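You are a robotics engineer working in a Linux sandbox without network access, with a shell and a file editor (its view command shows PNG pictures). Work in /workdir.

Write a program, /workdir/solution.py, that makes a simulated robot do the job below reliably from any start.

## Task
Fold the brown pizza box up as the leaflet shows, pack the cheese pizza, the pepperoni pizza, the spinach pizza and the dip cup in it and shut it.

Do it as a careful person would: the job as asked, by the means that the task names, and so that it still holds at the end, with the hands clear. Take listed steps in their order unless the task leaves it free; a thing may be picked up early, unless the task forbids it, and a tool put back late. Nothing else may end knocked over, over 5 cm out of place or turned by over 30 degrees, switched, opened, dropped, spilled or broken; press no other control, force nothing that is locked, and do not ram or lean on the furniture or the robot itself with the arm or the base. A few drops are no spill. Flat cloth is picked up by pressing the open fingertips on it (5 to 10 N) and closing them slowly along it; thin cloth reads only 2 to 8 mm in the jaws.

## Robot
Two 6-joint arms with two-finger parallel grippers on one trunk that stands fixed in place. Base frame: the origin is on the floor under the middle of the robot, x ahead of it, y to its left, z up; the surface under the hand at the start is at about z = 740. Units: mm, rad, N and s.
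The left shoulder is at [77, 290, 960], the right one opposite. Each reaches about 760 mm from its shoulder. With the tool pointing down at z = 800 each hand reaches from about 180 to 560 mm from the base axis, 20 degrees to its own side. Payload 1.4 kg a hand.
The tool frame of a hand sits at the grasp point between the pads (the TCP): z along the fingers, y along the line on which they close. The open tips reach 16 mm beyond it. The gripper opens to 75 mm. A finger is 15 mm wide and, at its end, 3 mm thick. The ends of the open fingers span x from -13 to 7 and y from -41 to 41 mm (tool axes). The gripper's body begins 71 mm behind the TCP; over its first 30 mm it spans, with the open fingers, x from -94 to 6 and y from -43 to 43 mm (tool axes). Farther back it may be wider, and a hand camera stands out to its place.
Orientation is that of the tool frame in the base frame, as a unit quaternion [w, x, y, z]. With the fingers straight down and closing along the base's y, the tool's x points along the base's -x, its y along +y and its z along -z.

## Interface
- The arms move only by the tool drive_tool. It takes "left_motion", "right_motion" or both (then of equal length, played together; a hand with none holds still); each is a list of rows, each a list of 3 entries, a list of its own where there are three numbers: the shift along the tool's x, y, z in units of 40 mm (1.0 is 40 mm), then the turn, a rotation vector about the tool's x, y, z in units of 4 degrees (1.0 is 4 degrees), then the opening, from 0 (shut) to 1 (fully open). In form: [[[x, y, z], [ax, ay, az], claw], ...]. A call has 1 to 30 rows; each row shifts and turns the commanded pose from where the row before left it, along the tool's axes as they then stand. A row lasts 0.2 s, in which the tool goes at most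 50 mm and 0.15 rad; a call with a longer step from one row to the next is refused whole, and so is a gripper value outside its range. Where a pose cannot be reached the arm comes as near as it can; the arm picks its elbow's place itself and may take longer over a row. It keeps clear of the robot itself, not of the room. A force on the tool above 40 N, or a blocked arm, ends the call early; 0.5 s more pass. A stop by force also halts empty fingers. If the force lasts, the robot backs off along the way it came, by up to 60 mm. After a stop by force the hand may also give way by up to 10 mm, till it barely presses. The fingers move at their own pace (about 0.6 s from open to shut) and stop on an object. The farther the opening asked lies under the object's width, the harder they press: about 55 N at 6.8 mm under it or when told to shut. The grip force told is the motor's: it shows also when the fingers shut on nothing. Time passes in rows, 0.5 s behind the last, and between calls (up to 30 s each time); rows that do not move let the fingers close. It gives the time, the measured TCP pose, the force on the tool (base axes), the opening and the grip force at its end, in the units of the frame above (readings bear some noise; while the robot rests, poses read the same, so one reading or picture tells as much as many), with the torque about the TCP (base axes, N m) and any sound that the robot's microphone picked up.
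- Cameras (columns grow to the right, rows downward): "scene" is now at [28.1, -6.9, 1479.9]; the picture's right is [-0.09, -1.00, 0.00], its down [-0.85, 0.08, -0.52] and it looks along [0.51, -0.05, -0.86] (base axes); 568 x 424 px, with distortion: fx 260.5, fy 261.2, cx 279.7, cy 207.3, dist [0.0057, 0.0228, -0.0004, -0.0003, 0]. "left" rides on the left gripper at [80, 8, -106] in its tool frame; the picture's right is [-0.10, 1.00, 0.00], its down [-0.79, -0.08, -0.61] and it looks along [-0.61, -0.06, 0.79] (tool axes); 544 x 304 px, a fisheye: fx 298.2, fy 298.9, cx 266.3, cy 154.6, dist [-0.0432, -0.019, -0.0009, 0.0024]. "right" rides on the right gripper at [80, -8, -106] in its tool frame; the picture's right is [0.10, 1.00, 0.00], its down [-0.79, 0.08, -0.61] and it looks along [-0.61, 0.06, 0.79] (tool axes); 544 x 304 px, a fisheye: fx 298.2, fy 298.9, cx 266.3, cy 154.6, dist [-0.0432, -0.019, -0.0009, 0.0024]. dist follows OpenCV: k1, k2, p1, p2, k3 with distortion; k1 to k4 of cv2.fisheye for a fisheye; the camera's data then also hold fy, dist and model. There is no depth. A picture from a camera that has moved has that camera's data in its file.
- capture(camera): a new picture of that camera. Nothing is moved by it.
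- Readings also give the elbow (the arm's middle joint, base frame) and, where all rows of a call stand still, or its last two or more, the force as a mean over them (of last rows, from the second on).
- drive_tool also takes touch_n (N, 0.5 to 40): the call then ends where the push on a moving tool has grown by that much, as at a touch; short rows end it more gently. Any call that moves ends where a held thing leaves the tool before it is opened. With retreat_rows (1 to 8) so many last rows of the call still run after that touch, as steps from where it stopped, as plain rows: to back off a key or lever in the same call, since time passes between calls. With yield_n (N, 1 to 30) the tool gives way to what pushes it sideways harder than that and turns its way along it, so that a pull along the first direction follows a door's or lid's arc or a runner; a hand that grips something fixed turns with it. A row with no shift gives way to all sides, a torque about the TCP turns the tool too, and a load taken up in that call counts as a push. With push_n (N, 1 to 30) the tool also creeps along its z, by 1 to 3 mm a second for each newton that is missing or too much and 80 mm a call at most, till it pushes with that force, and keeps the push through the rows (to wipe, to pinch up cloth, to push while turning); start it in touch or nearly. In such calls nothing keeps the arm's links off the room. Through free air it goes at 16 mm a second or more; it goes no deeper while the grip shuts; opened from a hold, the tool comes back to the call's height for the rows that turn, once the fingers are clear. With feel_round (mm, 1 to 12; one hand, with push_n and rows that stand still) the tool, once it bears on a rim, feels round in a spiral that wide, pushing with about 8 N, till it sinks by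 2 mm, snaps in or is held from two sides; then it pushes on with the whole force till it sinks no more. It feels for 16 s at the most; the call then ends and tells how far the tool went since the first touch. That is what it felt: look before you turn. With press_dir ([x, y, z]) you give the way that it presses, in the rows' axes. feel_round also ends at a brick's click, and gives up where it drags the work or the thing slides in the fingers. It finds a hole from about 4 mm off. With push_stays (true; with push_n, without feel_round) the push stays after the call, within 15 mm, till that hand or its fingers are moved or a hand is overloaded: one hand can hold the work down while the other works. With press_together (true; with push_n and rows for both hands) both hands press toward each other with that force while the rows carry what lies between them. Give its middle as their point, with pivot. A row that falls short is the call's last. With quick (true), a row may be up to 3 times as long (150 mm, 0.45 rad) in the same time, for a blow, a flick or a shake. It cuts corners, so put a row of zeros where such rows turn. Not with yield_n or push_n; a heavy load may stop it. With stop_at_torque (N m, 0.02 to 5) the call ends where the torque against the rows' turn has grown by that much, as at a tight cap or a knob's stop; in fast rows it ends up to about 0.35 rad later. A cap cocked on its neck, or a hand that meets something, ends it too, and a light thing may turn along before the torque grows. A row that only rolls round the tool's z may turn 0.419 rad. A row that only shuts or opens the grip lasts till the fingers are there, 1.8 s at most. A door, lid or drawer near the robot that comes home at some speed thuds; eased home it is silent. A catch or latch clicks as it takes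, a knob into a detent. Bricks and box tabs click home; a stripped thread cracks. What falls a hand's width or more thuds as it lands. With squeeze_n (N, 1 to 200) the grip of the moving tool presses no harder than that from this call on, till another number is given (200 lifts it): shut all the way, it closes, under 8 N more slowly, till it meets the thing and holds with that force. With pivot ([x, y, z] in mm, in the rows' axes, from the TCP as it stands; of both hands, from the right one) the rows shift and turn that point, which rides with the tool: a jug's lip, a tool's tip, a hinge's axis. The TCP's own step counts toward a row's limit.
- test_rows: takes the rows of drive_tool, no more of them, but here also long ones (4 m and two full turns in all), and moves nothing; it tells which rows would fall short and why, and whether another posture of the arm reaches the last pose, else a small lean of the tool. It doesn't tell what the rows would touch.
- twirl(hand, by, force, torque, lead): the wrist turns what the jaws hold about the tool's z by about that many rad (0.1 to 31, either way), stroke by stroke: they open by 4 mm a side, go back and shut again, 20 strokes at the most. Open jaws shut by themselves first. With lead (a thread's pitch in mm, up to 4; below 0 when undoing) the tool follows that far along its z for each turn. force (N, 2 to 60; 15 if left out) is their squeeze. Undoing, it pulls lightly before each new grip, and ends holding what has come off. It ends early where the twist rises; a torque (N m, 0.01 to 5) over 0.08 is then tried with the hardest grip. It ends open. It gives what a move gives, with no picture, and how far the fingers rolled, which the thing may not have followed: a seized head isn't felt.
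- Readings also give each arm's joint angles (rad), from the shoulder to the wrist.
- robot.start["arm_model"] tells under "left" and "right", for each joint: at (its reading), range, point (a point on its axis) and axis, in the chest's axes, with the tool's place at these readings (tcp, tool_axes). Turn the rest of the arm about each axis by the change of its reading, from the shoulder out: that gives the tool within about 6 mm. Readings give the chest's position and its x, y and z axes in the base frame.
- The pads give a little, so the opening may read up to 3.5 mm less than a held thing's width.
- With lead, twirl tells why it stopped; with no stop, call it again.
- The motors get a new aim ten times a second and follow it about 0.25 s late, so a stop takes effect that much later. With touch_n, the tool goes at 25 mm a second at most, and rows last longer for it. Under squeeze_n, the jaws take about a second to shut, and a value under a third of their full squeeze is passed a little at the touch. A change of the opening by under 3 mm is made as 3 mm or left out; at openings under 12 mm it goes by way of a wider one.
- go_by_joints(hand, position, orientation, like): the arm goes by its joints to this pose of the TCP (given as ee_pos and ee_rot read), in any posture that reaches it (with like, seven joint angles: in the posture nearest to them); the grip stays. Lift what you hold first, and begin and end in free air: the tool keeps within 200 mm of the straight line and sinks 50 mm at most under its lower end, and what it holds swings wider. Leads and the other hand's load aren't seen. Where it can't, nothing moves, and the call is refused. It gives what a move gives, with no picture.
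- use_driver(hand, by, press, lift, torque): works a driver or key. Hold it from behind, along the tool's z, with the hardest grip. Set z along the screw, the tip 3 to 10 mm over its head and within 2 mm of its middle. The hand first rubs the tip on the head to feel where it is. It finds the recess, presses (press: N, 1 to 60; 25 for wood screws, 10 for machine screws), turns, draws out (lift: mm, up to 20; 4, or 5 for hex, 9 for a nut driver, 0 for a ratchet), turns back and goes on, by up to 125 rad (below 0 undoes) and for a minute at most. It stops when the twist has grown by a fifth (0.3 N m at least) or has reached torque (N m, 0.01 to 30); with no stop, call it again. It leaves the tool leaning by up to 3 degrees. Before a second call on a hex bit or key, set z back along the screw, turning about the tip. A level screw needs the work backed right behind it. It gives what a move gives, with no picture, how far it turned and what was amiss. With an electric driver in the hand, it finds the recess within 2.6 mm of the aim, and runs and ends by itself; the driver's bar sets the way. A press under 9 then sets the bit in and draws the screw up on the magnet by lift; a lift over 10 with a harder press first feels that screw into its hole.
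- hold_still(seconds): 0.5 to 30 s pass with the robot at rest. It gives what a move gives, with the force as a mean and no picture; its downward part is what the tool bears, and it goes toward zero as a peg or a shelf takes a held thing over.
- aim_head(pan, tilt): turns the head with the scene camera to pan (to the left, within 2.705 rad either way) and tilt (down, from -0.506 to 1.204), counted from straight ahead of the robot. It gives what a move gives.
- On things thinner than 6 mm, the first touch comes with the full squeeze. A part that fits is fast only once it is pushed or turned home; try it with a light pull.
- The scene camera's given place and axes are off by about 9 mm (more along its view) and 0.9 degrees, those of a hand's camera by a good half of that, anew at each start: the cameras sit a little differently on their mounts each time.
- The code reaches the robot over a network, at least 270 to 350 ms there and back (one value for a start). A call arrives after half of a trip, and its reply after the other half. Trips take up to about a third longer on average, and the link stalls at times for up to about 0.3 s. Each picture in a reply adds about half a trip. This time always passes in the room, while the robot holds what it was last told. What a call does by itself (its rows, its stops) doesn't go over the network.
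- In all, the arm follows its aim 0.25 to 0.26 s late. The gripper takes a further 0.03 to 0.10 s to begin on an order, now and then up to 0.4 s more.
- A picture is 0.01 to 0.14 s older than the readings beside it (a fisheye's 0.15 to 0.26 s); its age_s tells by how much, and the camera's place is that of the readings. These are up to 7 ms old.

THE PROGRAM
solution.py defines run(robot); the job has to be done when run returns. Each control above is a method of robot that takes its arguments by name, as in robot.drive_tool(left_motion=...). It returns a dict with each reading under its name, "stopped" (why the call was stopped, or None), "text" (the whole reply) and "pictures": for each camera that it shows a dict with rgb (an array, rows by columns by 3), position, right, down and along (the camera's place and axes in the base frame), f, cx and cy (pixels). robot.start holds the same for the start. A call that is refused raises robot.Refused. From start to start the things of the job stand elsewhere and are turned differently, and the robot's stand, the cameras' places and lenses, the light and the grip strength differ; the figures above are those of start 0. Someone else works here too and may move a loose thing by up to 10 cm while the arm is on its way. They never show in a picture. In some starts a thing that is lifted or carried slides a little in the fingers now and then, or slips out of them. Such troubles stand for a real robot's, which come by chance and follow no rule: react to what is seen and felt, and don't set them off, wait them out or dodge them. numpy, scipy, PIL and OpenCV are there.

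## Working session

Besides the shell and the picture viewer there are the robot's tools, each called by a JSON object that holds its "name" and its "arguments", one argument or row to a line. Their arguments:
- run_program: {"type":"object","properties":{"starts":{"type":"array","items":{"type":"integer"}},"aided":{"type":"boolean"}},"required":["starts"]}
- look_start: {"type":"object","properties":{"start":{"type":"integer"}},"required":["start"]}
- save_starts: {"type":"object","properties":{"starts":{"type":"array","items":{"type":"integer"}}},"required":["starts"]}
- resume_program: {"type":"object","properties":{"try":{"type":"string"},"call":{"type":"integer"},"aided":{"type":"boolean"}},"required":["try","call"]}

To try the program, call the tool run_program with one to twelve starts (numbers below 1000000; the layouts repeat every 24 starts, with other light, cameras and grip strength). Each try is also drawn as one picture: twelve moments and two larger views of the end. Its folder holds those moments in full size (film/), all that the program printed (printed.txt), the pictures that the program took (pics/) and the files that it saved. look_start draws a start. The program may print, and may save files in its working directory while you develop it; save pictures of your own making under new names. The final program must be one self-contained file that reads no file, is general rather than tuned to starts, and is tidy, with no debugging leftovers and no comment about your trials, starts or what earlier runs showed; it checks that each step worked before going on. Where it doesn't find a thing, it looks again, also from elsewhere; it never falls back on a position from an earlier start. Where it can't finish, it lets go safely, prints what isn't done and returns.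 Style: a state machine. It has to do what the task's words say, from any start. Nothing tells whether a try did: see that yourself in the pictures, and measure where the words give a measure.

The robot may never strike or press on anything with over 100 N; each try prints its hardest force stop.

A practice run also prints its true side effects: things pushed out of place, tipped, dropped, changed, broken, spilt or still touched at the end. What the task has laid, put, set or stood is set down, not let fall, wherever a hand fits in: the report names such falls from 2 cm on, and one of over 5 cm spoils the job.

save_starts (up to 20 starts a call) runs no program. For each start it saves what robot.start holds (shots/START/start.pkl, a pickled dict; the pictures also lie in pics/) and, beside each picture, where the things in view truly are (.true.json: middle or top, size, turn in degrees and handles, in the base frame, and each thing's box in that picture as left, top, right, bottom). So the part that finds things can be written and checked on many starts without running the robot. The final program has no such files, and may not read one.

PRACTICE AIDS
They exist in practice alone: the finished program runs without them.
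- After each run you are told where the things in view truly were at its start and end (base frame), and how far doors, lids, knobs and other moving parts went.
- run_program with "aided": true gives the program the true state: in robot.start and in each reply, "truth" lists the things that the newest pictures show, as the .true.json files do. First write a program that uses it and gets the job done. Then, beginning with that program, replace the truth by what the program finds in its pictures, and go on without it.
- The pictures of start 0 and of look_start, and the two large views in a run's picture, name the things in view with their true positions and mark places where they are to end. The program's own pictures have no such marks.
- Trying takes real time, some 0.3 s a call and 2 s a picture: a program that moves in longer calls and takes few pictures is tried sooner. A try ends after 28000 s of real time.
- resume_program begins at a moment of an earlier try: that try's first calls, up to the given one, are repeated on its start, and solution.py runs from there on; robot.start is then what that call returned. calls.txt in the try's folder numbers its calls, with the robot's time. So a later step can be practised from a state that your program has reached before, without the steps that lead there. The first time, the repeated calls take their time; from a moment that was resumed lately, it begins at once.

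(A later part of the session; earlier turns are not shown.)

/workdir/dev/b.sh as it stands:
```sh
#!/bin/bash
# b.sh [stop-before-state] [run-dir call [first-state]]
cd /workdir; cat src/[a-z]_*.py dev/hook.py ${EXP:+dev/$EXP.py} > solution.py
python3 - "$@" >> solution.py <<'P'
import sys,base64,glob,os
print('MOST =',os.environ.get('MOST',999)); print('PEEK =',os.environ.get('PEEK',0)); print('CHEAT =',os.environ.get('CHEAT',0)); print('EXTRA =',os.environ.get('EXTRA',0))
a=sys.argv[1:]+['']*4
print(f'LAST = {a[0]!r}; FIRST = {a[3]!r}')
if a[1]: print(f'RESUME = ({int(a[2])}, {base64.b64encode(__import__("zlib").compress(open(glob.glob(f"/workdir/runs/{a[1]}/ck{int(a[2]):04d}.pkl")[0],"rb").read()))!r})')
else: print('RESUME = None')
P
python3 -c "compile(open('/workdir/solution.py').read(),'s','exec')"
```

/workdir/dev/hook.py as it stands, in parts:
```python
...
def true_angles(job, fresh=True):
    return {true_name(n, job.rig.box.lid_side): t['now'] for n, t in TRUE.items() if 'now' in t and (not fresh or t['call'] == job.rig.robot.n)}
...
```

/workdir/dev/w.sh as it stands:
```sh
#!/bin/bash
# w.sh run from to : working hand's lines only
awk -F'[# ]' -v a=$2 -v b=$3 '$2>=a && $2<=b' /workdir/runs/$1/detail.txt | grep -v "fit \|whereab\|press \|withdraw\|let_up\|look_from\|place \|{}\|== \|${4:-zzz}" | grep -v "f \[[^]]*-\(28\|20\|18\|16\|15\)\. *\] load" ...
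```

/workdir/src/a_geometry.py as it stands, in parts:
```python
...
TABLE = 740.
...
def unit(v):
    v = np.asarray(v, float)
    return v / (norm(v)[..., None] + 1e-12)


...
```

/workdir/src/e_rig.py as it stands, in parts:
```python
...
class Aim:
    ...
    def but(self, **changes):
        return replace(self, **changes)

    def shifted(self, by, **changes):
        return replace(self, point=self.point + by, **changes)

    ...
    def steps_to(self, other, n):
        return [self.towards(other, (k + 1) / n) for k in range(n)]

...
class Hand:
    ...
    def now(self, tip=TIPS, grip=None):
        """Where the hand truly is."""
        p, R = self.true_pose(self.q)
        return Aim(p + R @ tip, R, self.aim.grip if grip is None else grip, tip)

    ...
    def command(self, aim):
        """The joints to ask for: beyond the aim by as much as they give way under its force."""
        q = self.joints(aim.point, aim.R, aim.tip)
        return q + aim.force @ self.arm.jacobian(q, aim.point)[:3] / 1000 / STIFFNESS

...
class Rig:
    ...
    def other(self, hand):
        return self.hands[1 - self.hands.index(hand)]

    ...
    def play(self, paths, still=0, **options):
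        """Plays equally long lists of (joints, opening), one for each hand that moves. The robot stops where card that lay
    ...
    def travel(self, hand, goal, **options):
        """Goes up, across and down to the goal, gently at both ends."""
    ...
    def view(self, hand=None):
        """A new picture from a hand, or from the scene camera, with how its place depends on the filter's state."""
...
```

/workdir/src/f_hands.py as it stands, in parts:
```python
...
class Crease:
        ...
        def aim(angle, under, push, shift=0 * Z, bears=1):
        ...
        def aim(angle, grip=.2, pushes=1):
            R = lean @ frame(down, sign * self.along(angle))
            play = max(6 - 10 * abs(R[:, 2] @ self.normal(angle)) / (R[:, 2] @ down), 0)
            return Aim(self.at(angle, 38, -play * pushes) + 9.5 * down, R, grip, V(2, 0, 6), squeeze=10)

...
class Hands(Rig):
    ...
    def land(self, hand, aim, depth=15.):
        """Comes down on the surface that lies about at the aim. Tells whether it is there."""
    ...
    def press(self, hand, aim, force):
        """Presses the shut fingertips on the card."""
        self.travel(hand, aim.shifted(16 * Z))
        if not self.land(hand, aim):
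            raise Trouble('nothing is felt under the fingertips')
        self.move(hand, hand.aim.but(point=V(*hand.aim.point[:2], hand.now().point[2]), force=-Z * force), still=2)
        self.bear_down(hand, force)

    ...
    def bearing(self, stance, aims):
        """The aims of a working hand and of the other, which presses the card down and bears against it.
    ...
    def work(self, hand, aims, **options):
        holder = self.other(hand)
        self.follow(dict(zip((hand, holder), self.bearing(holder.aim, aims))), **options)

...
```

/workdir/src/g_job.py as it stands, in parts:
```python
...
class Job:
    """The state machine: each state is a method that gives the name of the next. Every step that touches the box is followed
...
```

{"name": "run_program", "arguments": {
  "starts": [4,0,5,20,2,21,7],
  "aided": true
}}

```text
start 4: the program ran to its end; ended at 459 s after 199 calls; force stops 0; side effects: none; picture: runs/076_start4/film.png
truly, at the start (base frame, mm): brown pizza box middle [466.0, -72.0, 741.0], turned 5.0 degrees; cheese pizza middle [469.0, 381.0, 760.0], turned -53.0 degrees; brown pizza box inside top [466.0, -70.0, 743.0], turned 5.0 degrees; pepperoni pizza middle [594.0, -483.0, 760.0], turned 113.0 degrees; spinach pizza middle [548.0, 441.0, 760.0], turned 27.0 degrees; dip cup middle [498.0, -454.0, 762.0], turned 73.0 degrees; brown pizza box left front ear middle [362.0, -204.0, 741.0], turned to -0.0 degrees (shut 90.0, open 0.0); brown pizza box left side middle [351.0, -82.0, 741.0], turned to 0.0 degrees (shut 90.0, open 0.0); brown pizza box front wall middle [477.0, -192.0, 741.0], turned to -0.0 degrees (shut 90.0, open 0.0); brown pizza box wall top middle [479.0, -219.0, 741.0], turned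 to -0.0 degrees (shut 90.0, open 0.0); brown pizza box inner wall middle [482.0, -246.0, 741.0], turned to 0.0 degrees (shut 90.0, open 0.0); brown pizza box left back ear middle [340.0, 37.0, 741.0], turned to 0.0 degrees (shut 90.0, open 0.0); brown pizza box right front ear middle [592.0, -183.0, 741.0], turned to -0.0 degrees (shut 90.0, open 0.0); brown pizza box back wall middle [454.0, 49.0, 741.0], turned to -0.0 degrees (shut 90.0, open 0.0); brown pizza box right side middle [581.0, -61.0, 741.0], turned to 0.0 degrees (shut 90.0, open 0.0); brown pizza box lid flap middle [433.0, 274.0, 741.0], turned to 0.0 degrees (shut 90.0, open 0.0)
truly, at the end (base frame, mm): brown pizza box middle [379.0, -87.0, 742.0], turned -2.0 degrees; cheese pizza middle [469.0, 381.0, 760.0], turned -53.0 degrees; brown pizza box inside top [379.0, -86.0, 743.0], turned -2.0 degrees; pepperoni pizza middle [594.0, -483.0, 760.0], turned 113.0 degrees; spinach pizza middle [548.0, 441.0, 760.0], turned 27.0 degrees; dip cup middle [498.0, -454.0, 762.0], turned 73.0 degrees; serving board middle [508.0, 411.0, 746.0], turned -53.0 degrees; serving board middle [546.0, -468.0, 746.0], turned 73.0 degrees; brown pizza box inner wall middle [374.0, -262.0, 742.0], turned to -0.0 degrees (shut 90.0, open 0.0); brown pizza box lid flap middle [389.0, 260.0, 742.0], turned to 0.0 degrees (shut 90.0, open 0.0); brown pizza box wall top middle [375.0, -236.0, 742.0], turned to -0.0 degrees (shut 90.0, open 0.0); brown pizza box left front ear middle [260.0, -206.0, 742.0], turned to 0.0 degrees (shut 90.0, open 0.0); brown pizza box front wall middle [376.0, -208.0, 742.0], turned to 0.0 degrees (shut 90.0, open 0.0); brown pizza box right front ear middle [491.0, -213.0, 742.0],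 turned to 0.0 degrees (shut 90.0, open 0.0)
truly, parts that move: brown pizza box left front ear turns from 90 (shut) to 0 (open) degrees: -0 at the start, -0 to -0 on the way, 0 at the end; brown pizza box left side turns from 90 (shut) to 0 (open) degrees: 0 at the start, 0 to 0 on the way, 0 at the end; brown pizza box front wall turns from 90 (shut) to 0 (open) degrees: -0 at the start, -0 to -0 on the way, 0 at the end; brown pizza box wall top turns from 90 (shut) to 0 (open) degrees: -0 at the start, -0 to -0 on the way, -0 at the end; brown pizza box inner wall turns from 90 (shut) to 0 (open) degrees: 0 at the start, 0 to 0 on the way, -0 at the end; brown pizza box left back ear turns from 90 (shut) to 0 (open) degrees: 0 at the start, 0 to 0 on the way, 0 at the end; brown pizza box right front ear turns from 90 (shut) to 0 (open) degrees: -0 at the start, -0 to -0 on the way, 0 at the end; brown pizza box back wall turns from 90 (shut) to 0 (open) degrees: -0 at the start, -0 to -0 on the way, -0 at the end
[6 calibrate] [47 shift] [67 side] make_fold: the finger has slipped off the card
got 1/0 0/0 0/0
[108 side] make_fold: the finger has slipped off the card
got 1/0 0/0 1/0
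[149 side] make_fold: the finger has slipped off the card
got 1/0 0/0 1/0
[193 give_up] Not finished: the far side is not folded, nothing is packed and the box is not shut
[199 None]

start 0: the program ran to its end; ended at 478 s after 212 calls; force stops 0; side effects: none; picture: runs/076_start0/film.png
truly, at the start (base frame, mm): brown pizza box middle [489.0, -39.0, 741.0], turned 17.0 degrees; cheese pizza middle [430.0, 383.0, 760.0], turned -99.0 degrees; brown pizza box inside top [489.0, -37.0, 743.0], turned 17.0 degrees; pepperoni pizza middle [512.0, -386.0, 760.0], turned 147.0 degrees; spinach pizza middle [528.0, 368.0, 760.0], turned -19.0 degrees; dip cup middle [416.0, -415.0, 762.0], turned 107.0 degrees; brown pizza box left lid wing middle [318.0, 160.0, 741.0], turned to 0.0 degrees (shut 90.0, open 0.0); brown pizza box left back ear middle [344.0, 43.0, 741.0], turned to 0.0 degrees (shut 90.0, open 0.0); brown pizza box lid middle [420.0, 187.0, 741.0], turned to 0.0 degrees (shut 90.0, open 0.0); brown pizza box back wall middle [454.0, 77.0, 741.0], turned to -0.0 degrees (shut 90.0, open 0.0); brown pizza box left side middle [378.0, -72.0, 741.0], turned to 0.0 degrees (shut 90.0, open 0.0); brown pizza box left front ear middle [414.0, -189.0, 741.0], turned to -0.0 degrees (shut 90.0, open 0.0); brown pizza box lid flap middle [388.0, 294.0, 741.0], turned to 0.0 degrees (shut 90.0, open 0.0); brown pizza box right lid wing middle [521.0, 221.0, 741.0], turned to 0.0 degrees (shut 90.0, open 0.0); brown pizza box right back ear middle [565.0, 110.0, 741.0], turned to 0.0 degrees (shut 90.0, open 0.0); brown pizza box front wall middle [524.0, -154.0, 741.0], turned to -0.0 degrees (shut 90.0, open 0.0)
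truly, at the end (base frame, mm): brown pizza box middle [391.0, -75.0, 742.0], turned -1.0 degrees; cheese pizza middle [430.0, 383.0, 760.0], turned -99.0 degrees; brown pizza box inside top [391.0, -74.0, 743.0], turned -1.0 degrees; pepperoni pizza middle [512.0, -386.0, 760.0], turned 147.0 degrees; spinach pizza middle [528.0, 368.0, 760.0], turned -19.0 degrees; dip cup middle [416.0, -415.0, 762.0], turned 107.0 degrees; serving board middle [464.0, -400.0, 746.0], turned 107.0 degrees; serving board middle [479.0, 376.0, 746.0], turned -99.0 degrees; brown pizza box lid flap middle [395.0, 272.0, 742.0], turned to 0.0 degrees (shut 90.0, open 0.0); brown pizza box inner wall middle [389.0, -251.0, 742.0], turned to -0.0 degrees (shut 90.0, open 0.0); brown pizza box wall top middle [390.0, -224.0, 742.0], turned to -0.0 degrees (shut 90.0, open 0.0); brown pizza box left front ear middle [275.0, -197.0, 742.0], turned to 0.0 degrees (shut 90.0, open 0.0); brown pizza box front wall middle [390.0, -196.0, 742.0], turned to 0.0 degrees (shut 90.0, open 0.0); brown pizza box left lid wing middle [288.0, 165.0, 742.0], turned to 0.1 degrees (shut 90.0, open 0.0)
truly, parts that move: brown pizza box left lid wing turns from 90 (shut) to 0 (open) degrees: 0 at the start, 0 to 0.1 on the way, 0.1 at the end; brown pizza box left back ear turns from 90 (shut) to 0 (open) degrees: 0 at the start, 0 to 0 on the way, 0 at the end; brown pizza box lid turns from 90 (shut) to 0 (open) degrees: 0 at the start, 0 to 0 on the way, 0 at the end; brown pizza box back wall turns from 90 (shut) to 0 (open) degrees: -0 at the start, -0 to -0 on the way, -0 at the end; brown pizza box left side turns from 90 (shut) to 0 (open) degrees: 0 at the start, 0 to 0.1 on the way, 0.1 at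 the end; brown pizza box left front ear turns from 90 (shut) to 0 (open) degrees: -0 at the start, -0 to -0 on the way, 0 at the end; brown pizza box lid flap turns from 90 (shut) to 0 (open) degrees: 0 at the start, 0 to 0 on the way, 0 at the end; brown pizza box right lid wing turns from 90 (shut) to 0 (open) degrees: 0 at the start, 0 to 0.1 on the way, 0.1 at the end
[6 calibrate] [47 shift] [68 shift] [87 side] make_fold: the finger has slipped off the card
got 1/0 0/0 0/0
[125 side] make_fold: the finger has slipped off the card
got 1/0 0/0 1/0
[166 side] make_fold: the finger has slipped off the card
got 1/0 0/0 1/0
[206 give_up] Not finished: the far side is not folded, nothing is packed and the box is not shut
[212 None]

start 5: the program ran to its end; ended at 452 s after 183 calls; force stops 1, the hardest at 40 N; side effects: none; picture: runs/076_start5/film.png
truly, at the start (base frame, mm): brown pizza box middle [475.0, -179.0, 741.0], turned -4.0 degrees; cheese pizza middle [622.0, 470.0, 760.0], turned -140.0 degrees; brown pizza box inside top [475.0, -178.0, 743.0], turned -4.0 degrees; pepperoni pizza middle [465.0, -477.0, 760.0], turned -20.0 degrees; spinach pizza middle [686.0, 393.0, 760.0], turned -60.0 degrees; dip cup middle [552.0, -427.0, 762.0], turned -60.0 degrees; brown pizza box left front ear middle [350.0, -293.0, 741.0], turned to -0.0 degrees (shut 90.0, open 0.0); brown pizza box left side middle [359.0, -170.0, 741.0], turned to 0.0 degrees (shut 90.0, open 0.0); brown pizza box left lid wing middle [388.0, 68.0, 741.0], turned to 0.0 degrees (shut 90.0, open 0.0); brown pizza box left back ear middle [369.0, -51.0, 741.0], turned to 0.0 degrees (shut 90.0, open 0.0); brown pizza box front wall middle [465.0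, -300.0, 741.0], turned to -0.0 degrees (shut 90.0, open 0.0); brown pizza box wall top middle [463.0, -327.0, 741.0], turned to -0.0 degrees (shut 90.0, open 0.0); brown pizza box inner wall middle [461.0, -354.0, 741.0], turned to 0.0 degrees (shut 90.0, open 0.0); brown pizza box lid middle [493.0, 56.0, 741.0], turned to 0.0 degrees (shut 90.0, open 0.0); brown pizza box back wall middle [484.0, -59.0, 741.0], turned to -0.0 degrees (shut 90.0, open 0.0); brown pizza box lid flap middle [502.0, 167.0, 741.0], turned to 0.0 degrees (shut 90.0, open 0.0)
truly, at the end (base frame, mm): brown pizza box middle [396.0, -61.0, 742.0], turned -1.0 degrees; cheese pizza middle [622.0, 470.0, 760.0], turned -140.0 degrees; brown pizza box inside top [396.0, -60.0, 743.0], turned -1.0 degrees; pepperoni pizza middle [465.0, -477.0, 760.0], turned -20.0 degrees; spinach pizza middle [686.0, 393.0, 760.0], turned -60.0 degrees; dip cup middle [552.0, -427.0, 762.0], turned -60.0 degrees; serving board middle [509.0, -452.0, 746.0], turned -60.0 degrees; brown pizza box lid flap middle [399.0, 286.0, 742.0], turned to 0.0 degrees (shut 90.0, open 0.0); brown pizza box inner wall middle [394.0, -236.0, 742.0], turned to -0.0 degrees (shut 90.0, open 0.0); brown pizza box wall top middle [394.0, -209.0, 742.0], turned to -0.0 degrees (shut 90.0, open 0.0); serving board middle [654.0, 431.0, 746.0], turned -140.0 degrees; brown pizza box left front ear middle [279.0, -182.0, 742.0], turned to 0.0 degrees (shut 90.0, open 0.0); brown pizza box left lid wing middle [292.0, 179.0, 742.0], turned to 0.0 degrees (shut 90.0, open 0.0); brown pizza box front wall middle [394.0, -182.0, 742.0], turned to 0.1 degrees (shut 90.0, open 0.0); brown pizza box lid middle [398.0, 175.0, 741.0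], turned to 0.0 degrees (shut 90.0, open 0.0)
truly, parts that move: brown pizza box left front ear turns from 90 (shut) to 0 (open) degrees: -0 at the start, -0 to -0 on the way, 0 at the end; brown pizza box left side turns from 90 (shut) to 0 (open) degrees: 0 at the start, 0 to 0 on the way, 0 at the end; brown pizza box left lid wing turns from 90 (shut) to 0 (open) degrees: 0 at the start, 0 to 0 on the way, 0 at the end; brown pizza box left back ear turns from 90 (shut) to 0 (open) degrees: 0 at the start, 0 to 0 on the way, 0 at the end; brown pizza box front wall turns from 90 (shut) to 0 (open) degrees: -0 at the start, -0 to 0.1 on the way, 0.1 at the end; brown pizza box wall top turns from 90 (shut) to 0 (open) degrees: -0 at the start, -0 to -0 on the way, -0 at the end; brown pizza box inner wall turns from 90 (shut) to 0 (open) degrees: 0 at the start, 0 to 0 on the way, -0 at the end; brown pizza box lid turns from 90 (shut) to 0 (open) degrees: 0 at the start, 0 to 0 on the way, 0 at the end
[6 calibrate] [47 shift] [68 side] make_fold: the finger has slipped off the card
got 1/0 0/0 1/0
[105 side] make_fold: the finger has slipped off the card
got 1/0 0/0 1/0
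[144 side] make_fold: a move ended early: stopped in row 16 (left hand): the force on the tool passed its limit at 40 N (the readings are from after the stop); the commanded pose is now the measured one
got 1/0 0/0 1/0
[177 give_up] Not finished: the far side is not folded, nothing is packed and the box is not shut
[183 None]

start 20: the program ran to its end; ended at 520 s after 219 calls; force stops 0; side effects: none; picture: runs/076_start20/film.png
truly, at the start (base frame, mm): brown pizza box middle [391.0, 47.0, 741.0], turned -150.0 degrees; cheese pizza middle [578.0, 297.0, 760.0], turned -74.0 degrees; brown pizza box inside top [392.0, 46.0, 743.0], turned -150.0 degrees; pepperoni pizza middle [604.0, -421.0, 760.0], turned 154.0 degrees; spinach pizza middle [674.0, 325.0, 760.0], turned 6.0 degrees; dip cup middle [513.0, -462.0, 762.0], turned 114.0 degrees; brown pizza box right lid wing middle [418.0, -213.0, 741.0], turned to 0.0 degrees (shut 90.0, open 0.0); brown pizza box right back ear middle [350.0, -114.0, 741.0], turned to 0.0 degrees (shut 90.0, open 0.0); brown pizza box lid middle [508.0, -158.0, 741.0], turned to 0.0 degrees (shut 90.0, open 0.0); brown pizza box back wall middle [451.0, -58.0, 741.0], turned to -0.0 degrees (shut 90.0, open 0.0); brown pizza box right side middle [291.0, -10.0, 741.0], turned to 0.0 degrees (shut 90.0, open 0.0); brown pizza box lid flap middle [563.0, -255.0, 741.0], turned to 0.0 degrees (shut 90.0, open 0.0); brown pizza box left lid wing middle [602.0, -109.0, 741.0], turned to 0.0 degrees (shut 90.0, open 0.0); brown pizza box left back ear middle [551.0, 0.0, 741.0], turned to 0.0 degrees (shut 90.0, open 0.0); brown pizza box inner wall middle [305.0, 200.0, 741.0], turned to 0.0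 degrees (shut 90.0, open 0.0); brown pizza box left front ear middle [431.0, 211.0, 741.0], turned to -0.0 degrees (shut 90.0, open 0.0)
truly, at the end (base frame, mm): brown pizza box middle [395.0, 49.0, 742.0], turned -177.0 degrees; cheese pizza middle [578.0, 297.0, 760.0], turned -74.0 degrees; brown pizza box inside top [395.0, 48.0, 743.0], turned -177.0 degrees; pepperoni pizza middle [604.0, -421.0, 760.0], turned 154.0 degrees; spinach pizza middle [674.0, 325.0, 760.0], turned 6.0 degrees; dip cup middle [513.0, -462.0, 762.0], turned 114.0 degrees; serving board middle [558.0, -442.0, 746.0], turned 114.0 degrees; brown pizza box lid flap middle [412.0, -297.0, 742.0], turned to 0.0 degrees (shut 90.0, open 0.0); brown pizza box inner wall middle [387.0, 224.0, 742.0], turned to -0.0 degrees (shut 90.0, open 0.0); brown pizza box right lid wing middle [301.0, -195.0, 742.0], turned to 0.0 degrees (shut 90.0, open 0.0); brown pizza box wall top middle [388.0, 197.0, 742.0], turned to -0.0 degrees (shut 90.0, open 0.0); brown pizza box lid middle [407.0, -187.0, 741.0], turned to -0.0 degrees (shut 90.0, open 0.0); brown pizza box right front ear middle [274.0, 166.0, 742.0], turned to 0.0 degrees (shut 90.0, open 0.0); brown pizza box front wall middle [389.0, 170.0, 742.0], turned to 0.0 degrees (shut 90.0, open 0.0); serving board middle [626.0, 311.0, 746.0], turned -74.0 degrees
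truly, parts that move: brown pizza box right lid wing turns from 90 (shut) to 0 (open) degrees: 0 at the start, 0 to 0 on the way, 0 at the end; brown pizza box right back ear turns from 90 (shut) to 0 (open) degrees: 0 at the start, 0 to 0 on the way, 0 at the end; brown pizza box lid turns from 90 (shut) to 0 (open) degrees: 0 at the start, 0 to 0 on the way, -0 at the end; brown pizza box back wall turns from 90 (shut) to 0 (open) degrees: -0 at the start, -0 to -0 on the way, -0 at the end; brown pizza box right side turns from 90 (shut) to 0 (open) degrees: 0 at the start, 0 to 0 on the way, 0 at the end; brown pizza box lid flap turns from 90 (shut) to 0 (open) degrees: 0 at the start, 0 to 0 on the way, 0 at the end; brown pizza box left lid wing turns from 90 (shut) to 0 (open) degrees: 0 at the start, 0 to 0.1 on the way, 0.1 at the end; brown pizza box left back ear turns from 90 (shut) to 0 (open) degrees: 0 at the start, 0 to 0 on the way, 0 at the end
[6 calibrate] [47 shift] [68 shift] [88 side] make_fold: the finger has slipped off the card
got 0/0 -1/0 -1/0
[130 side] make_fold: the finger has slipped off the card
got 0/0 0/0 -2/0
[172 side] make_fold: the finger has slipped off the card
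got 0/0 0/0 -1/0
[213 give_up] Not finished: the far side is not folded, nothing is packed and the box is not shut
[219 None]

start 2: the program ran to its end; ended at 512 s after 212 calls; force stops 0; side effects: none; picture: runs/076_start2/film.png
truly, at the start (base frame, mm): brown pizza box middle [403.0, -132.0, 741.0], turned 5.0 degrees; cheese pizza middle [681.0, 343.0, 760.0], turned 105.0 degrees; brown pizza box inside top [403.0, -131.0, 743.0], turned 5.0 degrees; pepperoni pizza middle [583.0, -446.0, 760.0], turned 89.0 degrees; spinach pizza middle [584.0, 317.0, 760.0], turned -175.0 degrees; dip cup middle [507.0, -380.0, 762.0], turned 49.0 degrees; brown pizza box left side middle [288.0, -142.0, 741.0], turned to 0.0 degrees (shut 90.0, open 0.0); brown pizza box front wall middle [414.0, -253.0, 741.0], turned to -0.0 degrees (shut 90.0, open 0.0); brown pizza box left front ear middle [299.0, -264.0, 741.0], turned to -0.0 degrees (shut 90.0, open 0.0); brown pizza box wall top middle [416.0, -280.0, 741.0], turned to -0.0 degrees (shut 90.0, open 0.0); brown pizza box inner wall middle [419.0, -307.0, 741.0], turned to 0.0 degrees (shut 90.0, open 0.0); brown pizza box back wall middle [393.0, -12.0, 741.0], turned to -0.0 degrees (shut 90.0, open 0.0); brown pizza box left back ear middle [278.0, -23.0, 741.0], turned to 0.0 degrees (shut 90.0, open 0.0); brown pizza box right side middle [519.0, -122.0, 741.0], turned to 0.0 degrees (shut 90.0, open 0.0); brown pizza box right front ear middle [529.0, -244.0, 741.0], turned to -0.0 degrees (shut 90.0, open 0.0); brown pizza box right back ear middle [508.0, -2.0, 741.0], turned to 0.0 degrees (shut 90.0, open 0.0)
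truly, at the end (base frame, mm): brown pizza box middle [399.0, -71.0, 742.0], turned 0.0 degrees; cheese pizza middle [681.0, 343.0, 760.0], turned 105.0 degrees; brown pizza box inside top [399.0, -69.0, 743.0], turned 0.0 degrees; pepperoni pizza middle [583.0, -446.0, 760.0], turned 89.0 degrees; spinach pizza middle [584.0, 317.0, 760.0], turned -175.0 degrees; dip cup middle [507.0, -380.0, 762.0], turned 49.0 degrees; serving board middle [545.0, -413.0, 746.0], turned 49.0 degrees; brown pizza box lid flap middle [402.0, 277.0, 742.0], turned to 0.0 degrees (shut 90.0, open 0.0); brown pizza box inner wall middle [398.0, -246.0, 742.0], turned to -0.0 degrees (shut 90.0, open 0.0); brown pizza box wall top middle [398.0, -219.0, 742.0], turned to -0.0 degrees (shut 90.0, open 0.0); brown pizza box left front ear middle [283.0, -192.0, 742.0], turned to 0.0 degrees (shut 90.0, open 0.0); brown pizza box front wall middle [398.0, -191.0, 742.0], turned to 0.0 degrees (shut 90.0, open 0.0); brown pizza box left lid wing middle [296.0, 170.0, 742.0], turned to 0.0 degrees (shut 90.0, open 0.0); serving board middle [632.0, 330.0, 746.0], turned 105.0 degrees; brown pizza box lid middle [401.0, 166.0, 741.0], turned to -0.0 degrees (shut 90.0, open 0.0)
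truly, parts that move: brown pizza box left side turns from 90 (shut) to 0 (open) degrees: 0 at the start, 0 to 0 on the way, 0 at the end; brown pizza box front wall turns from 90 (shut) to 0 (open) degrees: -0 at the start, -0 to -0 on the way, 0 at the end; brown pizza box left front ear turns from 90 (shut) to 0 (open) degrees: -0 at the start, -0 to -0 on the way, 0 at the end; brown pizza box wall top turns from 90 (shut) to 0 (open) degrees: -0 at the start, -0 to -0 on the way, -0 at the end; brown pizza box inner wall turns from 90 (shut) to 0 (open) degrees: 0 at the start, 0 to 0 on the way, -0 at the end; brown pizza box back wall turns from 90 (shut) to 0 (open) degrees: -0 at the start, -0 to -0 on the way, -0 at the end; brown pizza box left back ear turns from 90 (shut) to 0 (open) degrees: 0 at the start, 0 to 0 on the way, 0 at the end; brown pizza box right side turns from 90 (shut) to 0 (open) degrees: 0 at the start, 0 to 0.4 on the way, 0.1 at the end
[6 calibrate] [47 shift] [68 shift] [87 side] make_fold: the finger has slipped off the card
got 0/0 -1/0 0/0
[125 side] make_fold: the finger has slipped off the card
got 0/0 -1/0 -1/0
[165 side] make_fold: the finger has slipped off the card
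got 0/0 0/0 -1/0
[206 give_up] Not finished: the far side is not folded, nothing is packed and the box is not shut
[212 None]

start 21: the program ran to its end; ended at 455 s after 196 calls; force stops 0; side effects: none; picture: runs/076_start21/film.png
truly, at the start (base frame, mm): brown pizza box middle [492.0, -14.0, 741.0], turned 167.0 degrees; cheese pizza middle [494.0, 420.0, 760.0], turned 104.0 degrees; brown pizza box inside top [492.0, -16.0, 743.0], turned 167.0 degrees; pepperoni pizza middle [419.0, -482.0, 760.0], turned -36.0 degrees; spinach pizza middle [397.0, 395.0, 760.0], turned -176.0 degrees; dip cup middle [516.0, -458.0, 762.0], turned -76.0 degrees; brown pizza box right back ear middle [353.0, -106.0, 741.0], turned to 0.0 degrees (shut 90.0, open 0.0); brown pizza box right lid wing middle [336.0, -224.0, 741.0], turned to 0.0 degrees (shut 90.0, open 0.0); brown pizza box back wall middle [465.0, -132.0, 741.0], turned to -0.0 degrees (shut 90.0, open 0.0); brown pizza box lid middle [440.0, -244.0, 741.0], turned to 0.0 degrees (shut 90.0, open 0.0); brown pizza box right front ear middle [407.0, 131.0, 741.0], turned to -0.0 degrees (shut 90.0, open 0.0); brown pizza box right side middle [379.0, 12.0, 741.0], turned to 0.0 degrees (shut 90.0, open 0.0); brown pizza box lid flap middle [415.0, -353.0, 741.0], turned to 0.0 degrees (shut 90.0, open 0.0); brown pizza box left lid wing middle [542.0, -271.0, 741.0], turned to 0.0 degrees (shut 90.0, open 0.0); brown pizza box left back ear middle [578.0, -157.0, 741.0], turned to 0.0 degrees (shut 90.0, open 0.0); brown pizza box front wall middle [519.0, 104.0, 741.0], turned to -0.0 degrees (shut 90.0, open 0.0)
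truly, at the end (base frame, mm): brown pizza box middle [391.0, 83.0, 741.0], turned -179.0 degrees; cheese pizza middle [494.0, 420.0, 760.0], turned 104.0 degrees; brown pizza box inside top [391.0, 82.0, 743.0], turned -179.0 degrees; pepperoni pizza middle [419.0, -482.0, 760.0], turned -36.0 degrees; spinach pizza middle [397.0, 395.0, 760.0], turned -176.0 degrees; dip cup middle [516.0, -458.0, 762.0], turned -76.0 degrees; serving board middle [468.0, -470.0, 746.0], turned -76.0 degrees; serving board middle [445.0, 407.0, 746.0], turned 104.0 degrees; brown pizza box inner wall middle [388.0, 259.0, 742.0], turned to -0.0 degrees (shut 90.0, open 0.0); brown pizza box lid flap middle [397.0, -264.0, 742.0], turned to 0.0 degrees (shut 90.0, open 0.0); brown pizza box wall top middle [388.0, 232.0, 742.0], turned to -0.0 degrees (shut 90.0, open 0.0); brown pizza box right front ear middle [273.0, 204.0, 742.0], turned to 0.0 degrees (shut 90.0, open 0.0); brown pizza box front wall middle [389.0, 204.0, 742.0], turned to 0.0 degrees (shut 90.0, open 0.0)
truly, parts that move: brown pizza box right back ear turns from 90 (shut) to 0 (open) degrees: 0 at the start, 0 to 0 on the way, 0 at the end; brown pizza box right lid wing turns from 90 (shut) to 0 (open) degrees: 0 at the start, 0 to 0.1 on the way, 0.1 at the end; brown pizza box back wall turns from 90 (shut) to 0 (open) degrees: -0 at the start, -0.1 to -0 on the way, 0 at the end; brown pizza box lid turns from 90 (shut) to 0 (open) degrees: 0 at the start, 0 to 0.1 on the way, 0 at the end; brown pizza box right front ear turns from 90 (shut) to 0 (open) degrees: -0 at the start, -0 to -0 on the way, 0 at the end; brown pizza box right side turns from 90 (shut) to 0 (open) degrees: 0 at the start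, 0 to 0 on the way, 0 at the end; brown pizza box lid flap turns from 90 (shut) to 0 (open) degrees: 0 at the start, 0 to 0 on the way, 0 at the end; brown pizza box left lid wing turns from 90 (shut) to 0 (open) degrees: 0 at the start, 0 to 0.1 on the way, 0.1 at the end
[6 calibrate] [47 shift] [68 side] make_fold: the finger has slipped off the card
got 1/0 0/0 1/0
[109 side] make_fold: the finger has slipped off the card
got 1/0 0/0 1/0
[150 side] make_fold: the finger has slipped off the card
got 1/0 0/0 1/0
[190 give_up] Not finished: the far side is not folded, nothing is packed and the box is not shut
[196 None]

start 7: the program ran to its end; ended at 508 s after 211 calls; force stops 0; side effects: none; picture: runs/076_start7/film.png
truly, at the start (base frame, mm): brown pizza box middle [450.0, 131.0, 741.0], turned 35.0 degrees; cheese pizza middle [500.0, 495.0, 760.0], turned 63.0 degrees; brown pizza box inside top [449.0, 132.0, 743.0], turned 35.0 degrees; pepperoni pizza middle [542.0, -323.0, 760.0], turned -34.0 degrees; spinach pizza middle [411.0, 540.0, 760.0], turned 143.0 degrees; dip cup middle [638.0, -296.0, 762.0], turned -74.0 degrees; brown pizza box back wall middle [381.0, 230.0, 741.0], turned to -0.0 degrees (shut 90.0, open 0.0); brown pizza box lid middle [315.0, 325.0, 741.0], turned to -0.0 degrees (shut 90.0, open 0.0); brown pizza box left back ear middle [287.0, 164.0, 741.0], turned to 0.0 degrees (shut 90.0, open 0.0); brown pizza box left lid wing middle [227.0, 268.0, 741.0], turned to 0.0 degrees (shut 90.0, open 0.0); brown pizza box left side middle [355.0, 65.0, 741.0], turned to 0.0 degrees (shut 90.0, open 0.0); brown pizza box right back ear middle [476.0, 295.0, 741.0], turned to 0.0 degrees (shut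 90.0, open 0.0); brown pizza box right lid wing middle [401.0, 388.0, 741.0], turned to 0.0 degrees (shut 90.0, open 0.0); brown pizza box left front ear middle [425.0, -36.0, 741.0], turned to -0.0 degrees (shut 90.0, open 0.0); brown pizza box lid flap middle [252.0, 416.0, 741.0], turned to 0.0 degrees (shut 90.0, open 0.0); brown pizza box right side middle [545.0, 197.0, 741.0], turned to 0.0 degrees (shut 90.0, open 0.0)
truly, at the end (base frame, mm): brown pizza box middle [387.0, -36.0, 741.0], turned -1.0 degrees; cheese pizza middle [500.0, 495.0, 760.0], turned 63.0 degrees; brown pizza box inside top [387.0, -34.0, 743.0], turned -1.0 degrees; pepperoni pizza middle [542.0, -323.0, 760.0], turned -34.0 degrees; spinach pizza middle [411.0, 540.0, 760.0], turned 143.0 degrees; dip cup middle [638.0, -296.0, 762.0], turned -74.0 degrees; serving board middle [456.0, 517.0, 746.0], turned 63.0 degrees; brown pizza box lid flap middle [392.0, 311.0, 742.0], turned to 0.0 degrees (shut 90.0, open 0.0); brown pizza box inner wall middle [384.0, -211.0, 742.0], turned to -0.0 degrees (shut 90.0, open 0.0); brown pizza box left lid wing middle [284.0, 205.0, 742.0], turned to 0.0 degrees (shut 90.0, open 0.0); serving board middle [590.0, -310.0, 746.0], turned -74.0 degrees; brown pizza box lid middle [390.0, 200.0, 741.0], turned to -0.0 degrees (shut 90.0, open 0.0); brown pizza box wall top middle [385.0, -184.0, 742.0], turned to -0.0 degrees (shut 90.0, open 0.0); brown pizza box left front ear middle [270.0, -157.0, 742.0], turned to 0.0 degrees (shut 90.0, open 0.0); brown pizza box front wall middle [385.0, -157.0, 742.0], turned to 0.0 degrees (shut 90.0, open 0.0)
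truly, parts that move: brown pizza box back wall turns from 90 (shut) to 0 (open) degrees: -0 at the start, -0 to -0 on the way, -0 at the end; brown pizza box lid turns from 90 (shut) to 0 (open) degrees: -0 at the start, -0 to -0 on the way, -0 at the end; brown pizza box left back ear turns from 90 (shut) to 0 (open) degrees: 0 at the start, 0 to 0.1 on the way, 0.1 at the end; brown pizza box left lid wing turns from 90 (shut) to 0 (open) degrees: 0 at the start, 0 to 0.1 on the way, 0 at the end; brown pizza box left side turns from 90 (shut) to 0 (open) degrees: 0 at the start, 0 to 0.1 on the way, 0.1 at the end; brown pizza box right back ear turns from 90 (shut) to 0 (open) degrees: 0 at the start, 0 to 0.1 on the way, 0.1 at the end; brown pizza box right lid wing turns from 90 (shut) to 0 (open) degrees: 0 at the start, 0 to 0.1 on the way, 0 at the end; brown pizza box left front ear turns from 90 (shut) to 0 (open) degrees: -0 at the start, -0 to -0 on the way, 0 at the end
[6 calibrate] [47 shift] [66 shift] [86 side] make_fold: the finger has slipped off the card
got 2/0 0/0 1/0
[127 side] make_fold: the finger has slipped off the card
got 1/0 0/0 2/0
[164 side] make_fold: the finger has slipped off the card
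got 2/0 0/0 1/0
[205 give_up] Not finished: the far side is not folded, nothing is packed and the box is not shut
[211 None]
```

```bash
cd /workdir; dev/w.sh 076_start4 78 96; dev/w.sh 076_start2 98 112
```

```text
#78 land r [148 -60 -1] off [-1.2 -1.8 2] f [0 0 0] load [0.1 0.6 -2.3] w 75.0 
#79 land r [148 -60 -2.7] off [-0.5 -2.1 2.6] f [0 0 0] load [-0.1 0.7 -3] w 75.0 
#80 land r [148 -60 -4.4] off [-0.3 -2.1 3.8] f [0 0 0] load [0.1 0.8 -4.7] w 75.0 
#81 land r [148 -60 -6.1] off [0.1 -2.3 5.1] f [0 0 0] load [0.2 1 -6.7] w 75.0 
#82 r [148 -60 -0.9] off [-0.5 -1.9 -0.1] f [0 0 -7] load [-0.6 0.4 -6.1] w 74.8 
#84 r [140 -60 -0.9] off [-6 -2.7 -2.6] f [-14 -1.6 -7] load [-13.5 -1.3 -3.1] w 75.0 
#86 r [146.5 -60 17.3] off [-2.8 0.3 -0.3] f [0 0 0] load [0 -0.4 0.9] w 75.0 
#88 r [148.3 -60 -0.9] off [-4.3 -0.6 -0.2] f [0 0 -7] load [0.1 -0.2 -6.1] w 74.8 
#90 r [139.4 -60 -0.9] off [-3 0.4 -2.6] f [-12 -1.4 -7] load [-11.5 -1.8 -3.5] w 75.0 
#92 r [128.7 -60 22.4] off [-39.6 -11.3 1.4] f [-9.4 -1.1 7.1] load [0 1 4.1] w 75.0 
#94 r [128.7 -60 22.4] off [-3.4 -1.2 -1.4] f [0 0 0] load [0.4 0.1 1.6] w 75.0 
#98 land r [148 -29.9 -4.4] off [0.7 -1 4.9] f [0 0 0] load [0.8 1.4 -4] w 74.9 
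#99 r [148 -29.9 0.2] off [-0.2 -1.3 -0.4] f [0 0 -7] load [0.8 0.9 -8.4] w 74.9 
#101 r [140 -29.9 0.2] off [-5 0.3 -2.6] f [-14 2.4 -7] load [-13.3 1.2 -3.2] w 74.9 
#103 r [146.4 -29.9 18.4] off [1.5 2.6 1.7] f [0 0 0] load [0.3 -0.4 -1.3] w 74.9 
#105 r [148.3 -29.9 0.2] off [-6.1 -1.4 1.2] f [0 0 -7] load [1 0.1 -7] w 74.5 
#107 r [139.4 -29.9 0.2] off [-4.9 1.1 -1] f [-12 2.1 -7] load [-10.3 1.7 -6.9] w 74.9 
#109 r [128.6 -29.9 23.5] off [-34.4 3.6 0.9] f [-9.4 1.7 7.1] load [0.3 -0.3 4.2] w 74.9 
#111 r [128.6 -29.9 23.5] off [-3.1 0.9 -0.2] f [0 0 0] load [1.1 -0.4 0.3] w 74.9 
```

```bash
cd /workdir; cat > dev/exp.py <<'E'
def exp(self):
    rig=self.rig; hand,strokes,stance,press,_=getattr(self,self.fold.plan)(); holder=rig.other(hand); name=self.fold.creases[0]
    first=strokes[0][0].but(force=0*Z); edge=strokes[1][0]; out=unit(first.point-edge.point); print(first.R[:,2].round(2).tolist(), first.R[:,0].round(2).tolist())
    rig.press(holder,stance,press); rig.travel(hand,first.shifted(22*Z)); rig.land(hand,first); offset=(hand.now(first.tip).point[2]-TABLE)*Z
    a=edge.shifted(offset)
    for F,n,line in [(F,n,1) for F in (9,14,20,27) for n in (1,4,12)]+[(F,n,0) for F in (9,20) for n in (1,4)]:
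        def go(aims,**k):
            pair=list(rig.bearing(holder.aim,aims)) if line else [aims,[holder.aim]*len(aims)]
            rig.play({h:[(h.command(x),x.grip) for x in part] for h,part in zip((hand,holder),pair)},**k); hand.aim,holder.aim=pair[0][-1],pair[1][-1]
        try:
            rig.work(hand,[a.shifted(8*out+10*Z,force=0*Z), a.shifted(8*out,force=-7*Z),a.but(force=-7*Z-5*out)],speed=5)
            b=a.but(force=-7*Z-F*out); go(a.but(force=-7*Z-5*out).steps_to(b,5),still=2)
            o=(hand.now(a.tip).point-a.point)
            go(b.steps_to(a.shifted(9*Z-out, force=8*Z-F*out),n),still=2)
            o2=(hand.now(a.tip).point-a.point)
            rig.view(hand); print((F,n,line),round(true_angles(self).get(name,-99)),f'[{o@out:.0f} {o[2]:.0f} {o2@out:.0f} {o2[2]:.0f}]',end=' | ')
            rig.work(hand,[a.shifted(6*Z,force=0*Z), a.shifted(10*out+6*Z, force=0*Z),a.shifted(10*out+20*Z, force=0*Z),a.shifted(-10*out+20*Z, force=0*Z),a.shifted(-10*out+3*Z, force=-6*Z),a.shifted(-10*out+14*Z, force=0*Z)],speed=8)
        except Trouble as e: print('T',str(e)[:60]); return
    rig.view(hand); print('rest',true_angles(self).get(name,-99))
Job.exp=exp
E
EXP=exp dev/b.sh "" 076_start4 67 exp
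```

```text
(no output)
```

{"name": "resume_program", "arguments": {
  "try": "076_start4",
  "call": 67,
  "aided": true
}}

```text
start 4: the program ran to its end; ended at 376 s after 94 calls; force stops 0; side effects: pizza box is still touched; picture: runs/077_start4/film.png
truly, at the start (base frame, mm): brown pizza box middle [466.0, -72.0, 741.0], turned 5.0 degrees; cheese pizza middle [469.0, 381.0, 760.0], turned -53.0 degrees; brown pizza box inside top [466.0, -70.0, 743.0], turned 5.0 degrees; pepperoni pizza middle [594.0, -483.0, 760.0], turned 113.0 degrees; spinach pizza middle [548.0, 441.0, 760.0], turned 27.0 degrees; dip cup middle [498.0, -454.0, 762.0], turned 73.0 degrees; brown pizza box left front ear middle [362.0, -204.0, 741.0], turned to -0.0 degrees (shut 90.0, open 0.0); brown pizza box left side middle [351.0, -82.0, 741.0], turned to 0.0 degrees (shut 90.0, open 0.0); brown pizza box front wall middle [477.0, -192.0, 741.0], turned to -0.0 degrees (shut 90.0, open 0.0); brown pizza box wall top middle [479.0, -219.0, 741.0], turned to -0.0 degrees (shut 90.0, open 0.0); brown pizza box inner wall middle [482.0, -246.0, 741.0], turned to 0.0 degrees (shut 90.0, open 0.0); brown pizza box left back ear middle [340.0, 37.0, 741.0], turned to 0.0 degrees (shut 90.0, open 0.0); brown pizza box right front ear middle [592.0, -183.0, 741.0], turned to -0.0 degrees (shut 90.0, open 0.0); brown pizza box back wall middle [454.0, 49.0, 741.0], turned to -0.0 degrees (shut 90.0, open 0.0); brown pizza box right side middle [581.0, -61.0, 741.0], turned to 0.0 degrees (shut 90.0, open 0.0); brown pizza box lid flap middle [433.0, 274.0, 741.0], turned to 0.0 degrees (shut 90.0, open 0.0)
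truly, at the end (base frame, mm): brown pizza box middle [390.0, -96.0, 741.0], turned 0.0 degrees; cheese pizza middle [469.0, 381.0, 760.0], turned -53.0 degrees; brown pizza box inside top [390.0, -94.0, 743.0], turned 0.0 degrees; pepperoni pizza middle [594.0, -483.0, 760.0], turned 113.0 degrees; spinach pizza middle [548.0, 441.0, 760.0], turned 27.0 degrees; dip cup middle [498.0, -454.0, 762.0], turned 73.0 degrees; brown pizza box front wall middle [391.0, -216.0, 742.0], turned to 0.0 degrees (shut 90.0, open 0.0); brown pizza box right front ear middle [507.0, -217.0, 742.0], turned to 0.0 degrees (shut 90.0, open 0.0); brown pizza box right side middle [506.0, -95.0, 741.0], turned to -0.0 degrees (shut 90.0, open 0.0); brown pizza box left front ear middle [276.0, -219.0, 742.0], turned to 0.0 degrees (shut 90.0, open 0.0); brown pizza box wall top middle [391.0, -244.0, 742.0], turned to -0.0 degrees (shut 90.0, open 0.0); brown pizza box left side middle [274.0, -97.0, 742.0], turned to 0.0 degrees (shut 90.0, open 0.0); brown pizza box inner wall middle [392.0, -271.0, 742.0], turned to -0.0 degrees (shut 90.0, open 0.0); brown pizza box right back ear middle [504.0, 26.0, 742.0], turned to 0.0 degrees (shut 90.0, open 0.0); brown pizza box back wall middle [389.0, 25.0, 741.0], turned to 0.0 degrees (shut 90.0, open 0.0); brown pizza box left back ear middle [274.0, 24.0, 742.0], turned to 0.0 degrees (shut 90.0, open 0.0)
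truly, parts that move: brown pizza box left front ear turns from 90 (shut) to 0 (open) degrees: -0 at the start, -0 to -0 on the way, 0 at the end; brown pizza box left side turns from 90 (shut) to 0 (open) degrees: 0 at the start, 0 to 0 on the way, 0 at the end; brown pizza box front wall turns from 90 (shut) to 0 (open) degrees: -0 at the start, -0 to -0 on the way, 0 at the end; brown pizza box wall top turns from 90 (shut) to 0 (open) degrees: -0 at the start, -0 to -0 on the way, -0 at the end; brown pizza box inner wall turns from 90 (shut) to 0 (open) degrees: 0 at the start, 0 to 0 on the way, -0 at the end; brown pizza box left back ear turns from 90 (shut) to 0 (open) degrees: 0 at the start, 0 to 0 on the way, 0 at the end; brown pizza box right front ear turns from 90 (shut) to 0 (open) degrees: -0 at the start, -0 to -0 on the way, 0 at the end; brown pizza box back wall turns from 90 (shut) to 0 (open) degrees: -0 at the start, -0 to -0 on the way, 0 at the end
[-0.19, 0.25, -0.95] [-0.05, -0.97, -0.25]
(9, 1, 1) 8 [1 -1 -2 8] | (9, 4, 1) 7 [0 -1 -2 7] | (9, 12, 1) 7 [1 -1 -2 7] | (14, 1, 1) 6 [-5 -2 -3 6] | (14, 4, 1) 7 [-6 -3 -3 7] | (14, 12, 1) 7 [-4 -2 -2 7] | (20, 1, 1) 7 [-7 -3 -4 7] | (20, 4, 1) 7 [-7 -3 -4 6] | (20, 12, 1) 8 [-7 -3 -4 7] | (27, 1, 1) 9 [-9 -4 -8 6] | (27, 4, 1) 7 [-9 -4 -8 5] | (27, 12, 1) 7 [-9 -4 -8 5] | (9, 1, 0) 7 [2 -1 -1 7] | (9, 4, 0) 7 [2 -1 -1 7] | (20, 1, 0) 6 [-7 -3 -4 6] | (20, 4, 0) 5 [-7 -3 -4 5] | rest -0.0
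[161 None]
```

```bash
cd /workdir; cat > dev/exp.py <<'E'
def exp(self):
    rig=self.rig; hand,strokes,stance,press,_=getattr(self,self.fold.plan)(); holder=rig.other(hand); name=self.fold.creases[0]
    first=strokes[0][0].but(force=0*Z); edge=strokes[1][0]; out=unit(first.point-edge.point)
    rig.press(holder,stance,press); rig.travel(hand,first.shifted(22*Z)); rig.land(hand,first); offset=(hand.now(first.tip).point[2]-TABLE)*Z
    for more in (0,5,11):
        S=[[a.shifted(offset,force=a.force-more*out*(a.force@out<-1)) for a in s] for s in strokes]
        for part in [S[0],S[1],S[2][:5],S[2][5:10],*([a] for a in S[2][10:])]:
            rig.work(hand,part,speed=5); o=hand.now(edge.tip).point-hand.aim.point
            rig.view(hand); print(f'z{hand.aim.point[2]-TABLE-offset[2]:.0f}',round(true_angles(self).get(name,-99)),f'[{o@out:.0f} {o[2]:.0f}]',end=' | ')
        print()
Job.exp=exp
E
EXP=exp dev/b.sh "" 076_start4 67 exp
```

```text
(no output)
```

{"name": "resume_program", "arguments": {
  "try": "076_start4",
  "call": 67,
  "aided": true
}}

```text
start 4: the program ran to its end; ended at 263 s after 95 calls; force stops 0; side effects: pizza box is still touched; picture: runs/078_start4/film.png
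truly, at the start (base frame, mm): brown pizza box middle [466.0, -72.0, 741.0], turned 5.0 degrees; cheese pizza middle [469.0, 381.0, 760.0], turned -53.0 degrees; brown pizza box inside top [466.0, -70.0, 743.0], turned 5.0 degrees; pepperoni pizza middle [594.0, -483.0, 760.0], turned 113.0 degrees; spinach pizza middle [548.0, 441.0, 760.0], turned 27.0 degrees; dip cup middle [498.0, -454.0, 762.0], turned 73.0 degrees; brown pizza box left front ear middle [362.0, -204.0, 741.0], turned to -0.0 degrees (shut 90.0, open 0.0); brown pizza box left side middle [351.0, -82.0, 741.0], turned to 0.0 degrees (shut 90.0, open 0.0); brown pizza box front wall middle [477.0, -192.0, 741.0], turned to -0.0 degrees (shut 90.0, open 0.0); brown pizza box wall top middle [479.0, -219.0, 741.0], turned to -0.0 degrees (shut 90.0, open 0.0); brown pizza box inner wall middle [482.0, -246.0, 741.0], turned to 0.0 degrees (shut 90.0, open 0.0); brown pizza box left back ear middle [340.0, 37.0, 741.0], turned to 0.0 degrees (shut 90.0, open 0.0); brown pizza box right front ear middle [592.0, -183.0, 741.0], turned to -0.0 degrees (shut 90.0, open 0.0); brown pizza box back wall middle [454.0, 49.0, 741.0], turned to -0.0 degrees (shut 90.0, open 0.0); brown pizza box right side middle [581.0, -61.0, 741.0], turned to 0.0 degrees (shut 90.0, open 0.0); brown pizza box lid flap middle [433.0, 274.0, 741.0], turned to 0.0 degrees (shut 90.0, open 0.0)
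truly, at the end (base frame, mm): brown pizza box middle [389.0, -95.0, 741.0], turned 0.0 degrees; cheese pizza middle [469.0, 381.0, 760.0], turned -53.0 degrees; brown pizza box inside top [389.0, -93.0, 743.0], turned 0.0 degrees; pepperoni pizza middle [594.0, -483.0, 760.0], turned 113.0 degrees; spinach pizza middle [548.0, 441.0, 760.0], turned 27.0 degrees; dip cup middle [498.0, -454.0, 762.0], turned 73.0 degrees; brown pizza box front wall middle [389.0, -216.0, 742.0], turned to 0.0 degrees (shut 90.0, open 0.0); brown pizza box right side middle [503.0, -94.0, 749.0], turned to 18.7 degrees (shut 90.0, open 0.0); brown pizza box right front ear middle [504.0, -217.0, 749.0], turned to 0.0 degrees (shut 90.0, open 0.0); brown pizza box left front ear middle [274.0, -218.0, 742.0], turned to 0.0 degrees (shut 90.0, open 0.0); brown pizza box wall top middle [389.0, -243.0, 742.0], turned to -0.0 degrees (shut 90.0, open 0.0); brown pizza box left side middle [273.0, -95.0, 742.0], turned to 0.0 degrees (shut 90.0, open 0.0); brown pizza box inner wall middle [390.0, -270.0, 742.0], turned to -0.0 degrees (shut 90.0, open 0.0); brown pizza box right back ear middle [502.0, 26.0, 749.0], turned to 0.0 degrees (shut 90.0, open 0.0); brown pizza box back wall middle [388.0, 26.0, 741.0], turned to 0.0 degrees (shut 90.0, open 0.0); brown pizza box left back ear middle [273.0, 25.0, 742.0], turned to 0.0 degrees (shut 90.0, open 0.0)
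truly, parts that move: brown pizza box left front ear turns from 90 (shut) to 0 (open) degrees: -0 at the start, -0 to -0 on the way, 0 at the end; brown pizza box left side turns from 90 (shut) to 0 (open) degrees: 0 at the start, 0 to 0 on the way, 0 at the end; brown pizza box front wall turns from 90 (shut) to 0 (open) degrees: -0 at the start, -0 to -0 on the way, 0 at the end; brown pizza box wall top turns from 90 (shut) to 0 (open) degrees: -0 at the start, -0 to -0 on the way, -0 at the end; brown pizza box inner wall turns from 90 (shut) to 0 (open) degrees: 0 at the start, 0 to 0 on the way, -0 at the end; brown pizza box left back ear turns from 90 (shut) to 0 (open) degrees: 0 at the start, 0 to 0 on the way, 0 at the end; brown pizza box right front ear turns from 90 (shut) to 0 (open) degrees: -0 at the start, -0 to -0 on the way, 0 at the end; brown pizza box back wall turns from 90 (shut) to 0 (open) degrees: -0 at the start, -0 to -0 on the way, 0 at the end
z0 0 [-1 -1] | z0 0 [-6 -3] | z3 0 [-4 -3] | z5 4 [-3 -1] | z8 6 [-2 -2] | z13 0 [-33 1] | z17 0 [-35 1] | z20 0 [-34 1] | z24 0 [-34 1] | z28 0 [-35 1] | z30 0 [-37 2] | z26 0 [-26 5] | z21 0 [-13 6] | z18 0 [-2 -1] | 
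z0 0 [-5 -1] | z0 0 [-8 -3] | z3 0 [-5 -3] | z5 3 [-4 -2] | z8 7 [-3 -2] | z13 10 [-3 -3] | z17 0 [-50 2] | z20 0 [-56 2] | z24 0 [-56 3] | z28 0 [-56 3] | z30 0 [-57 3] | z26 0 [-47 6] | z21 0 [-34 6] | z18 0 [-2 2] | 
z0 0 [-5 -0] | z0 0 [-10 -4] | z3 0 [-7 -5] | z5 2 [-5 -4] | z8 8 [-5 -2] | z13 12 [-4 -2] | z17 16 [-4 -3] | z20 20 [-3 -3] | z24 27 [-3 -2] | z28 34 [-4 -2] | z30 42 [-6 1] | z26 37 [-7 3] | z21 33 [-6 4] | z18 19 [-2 1] | 
[162 None]
```

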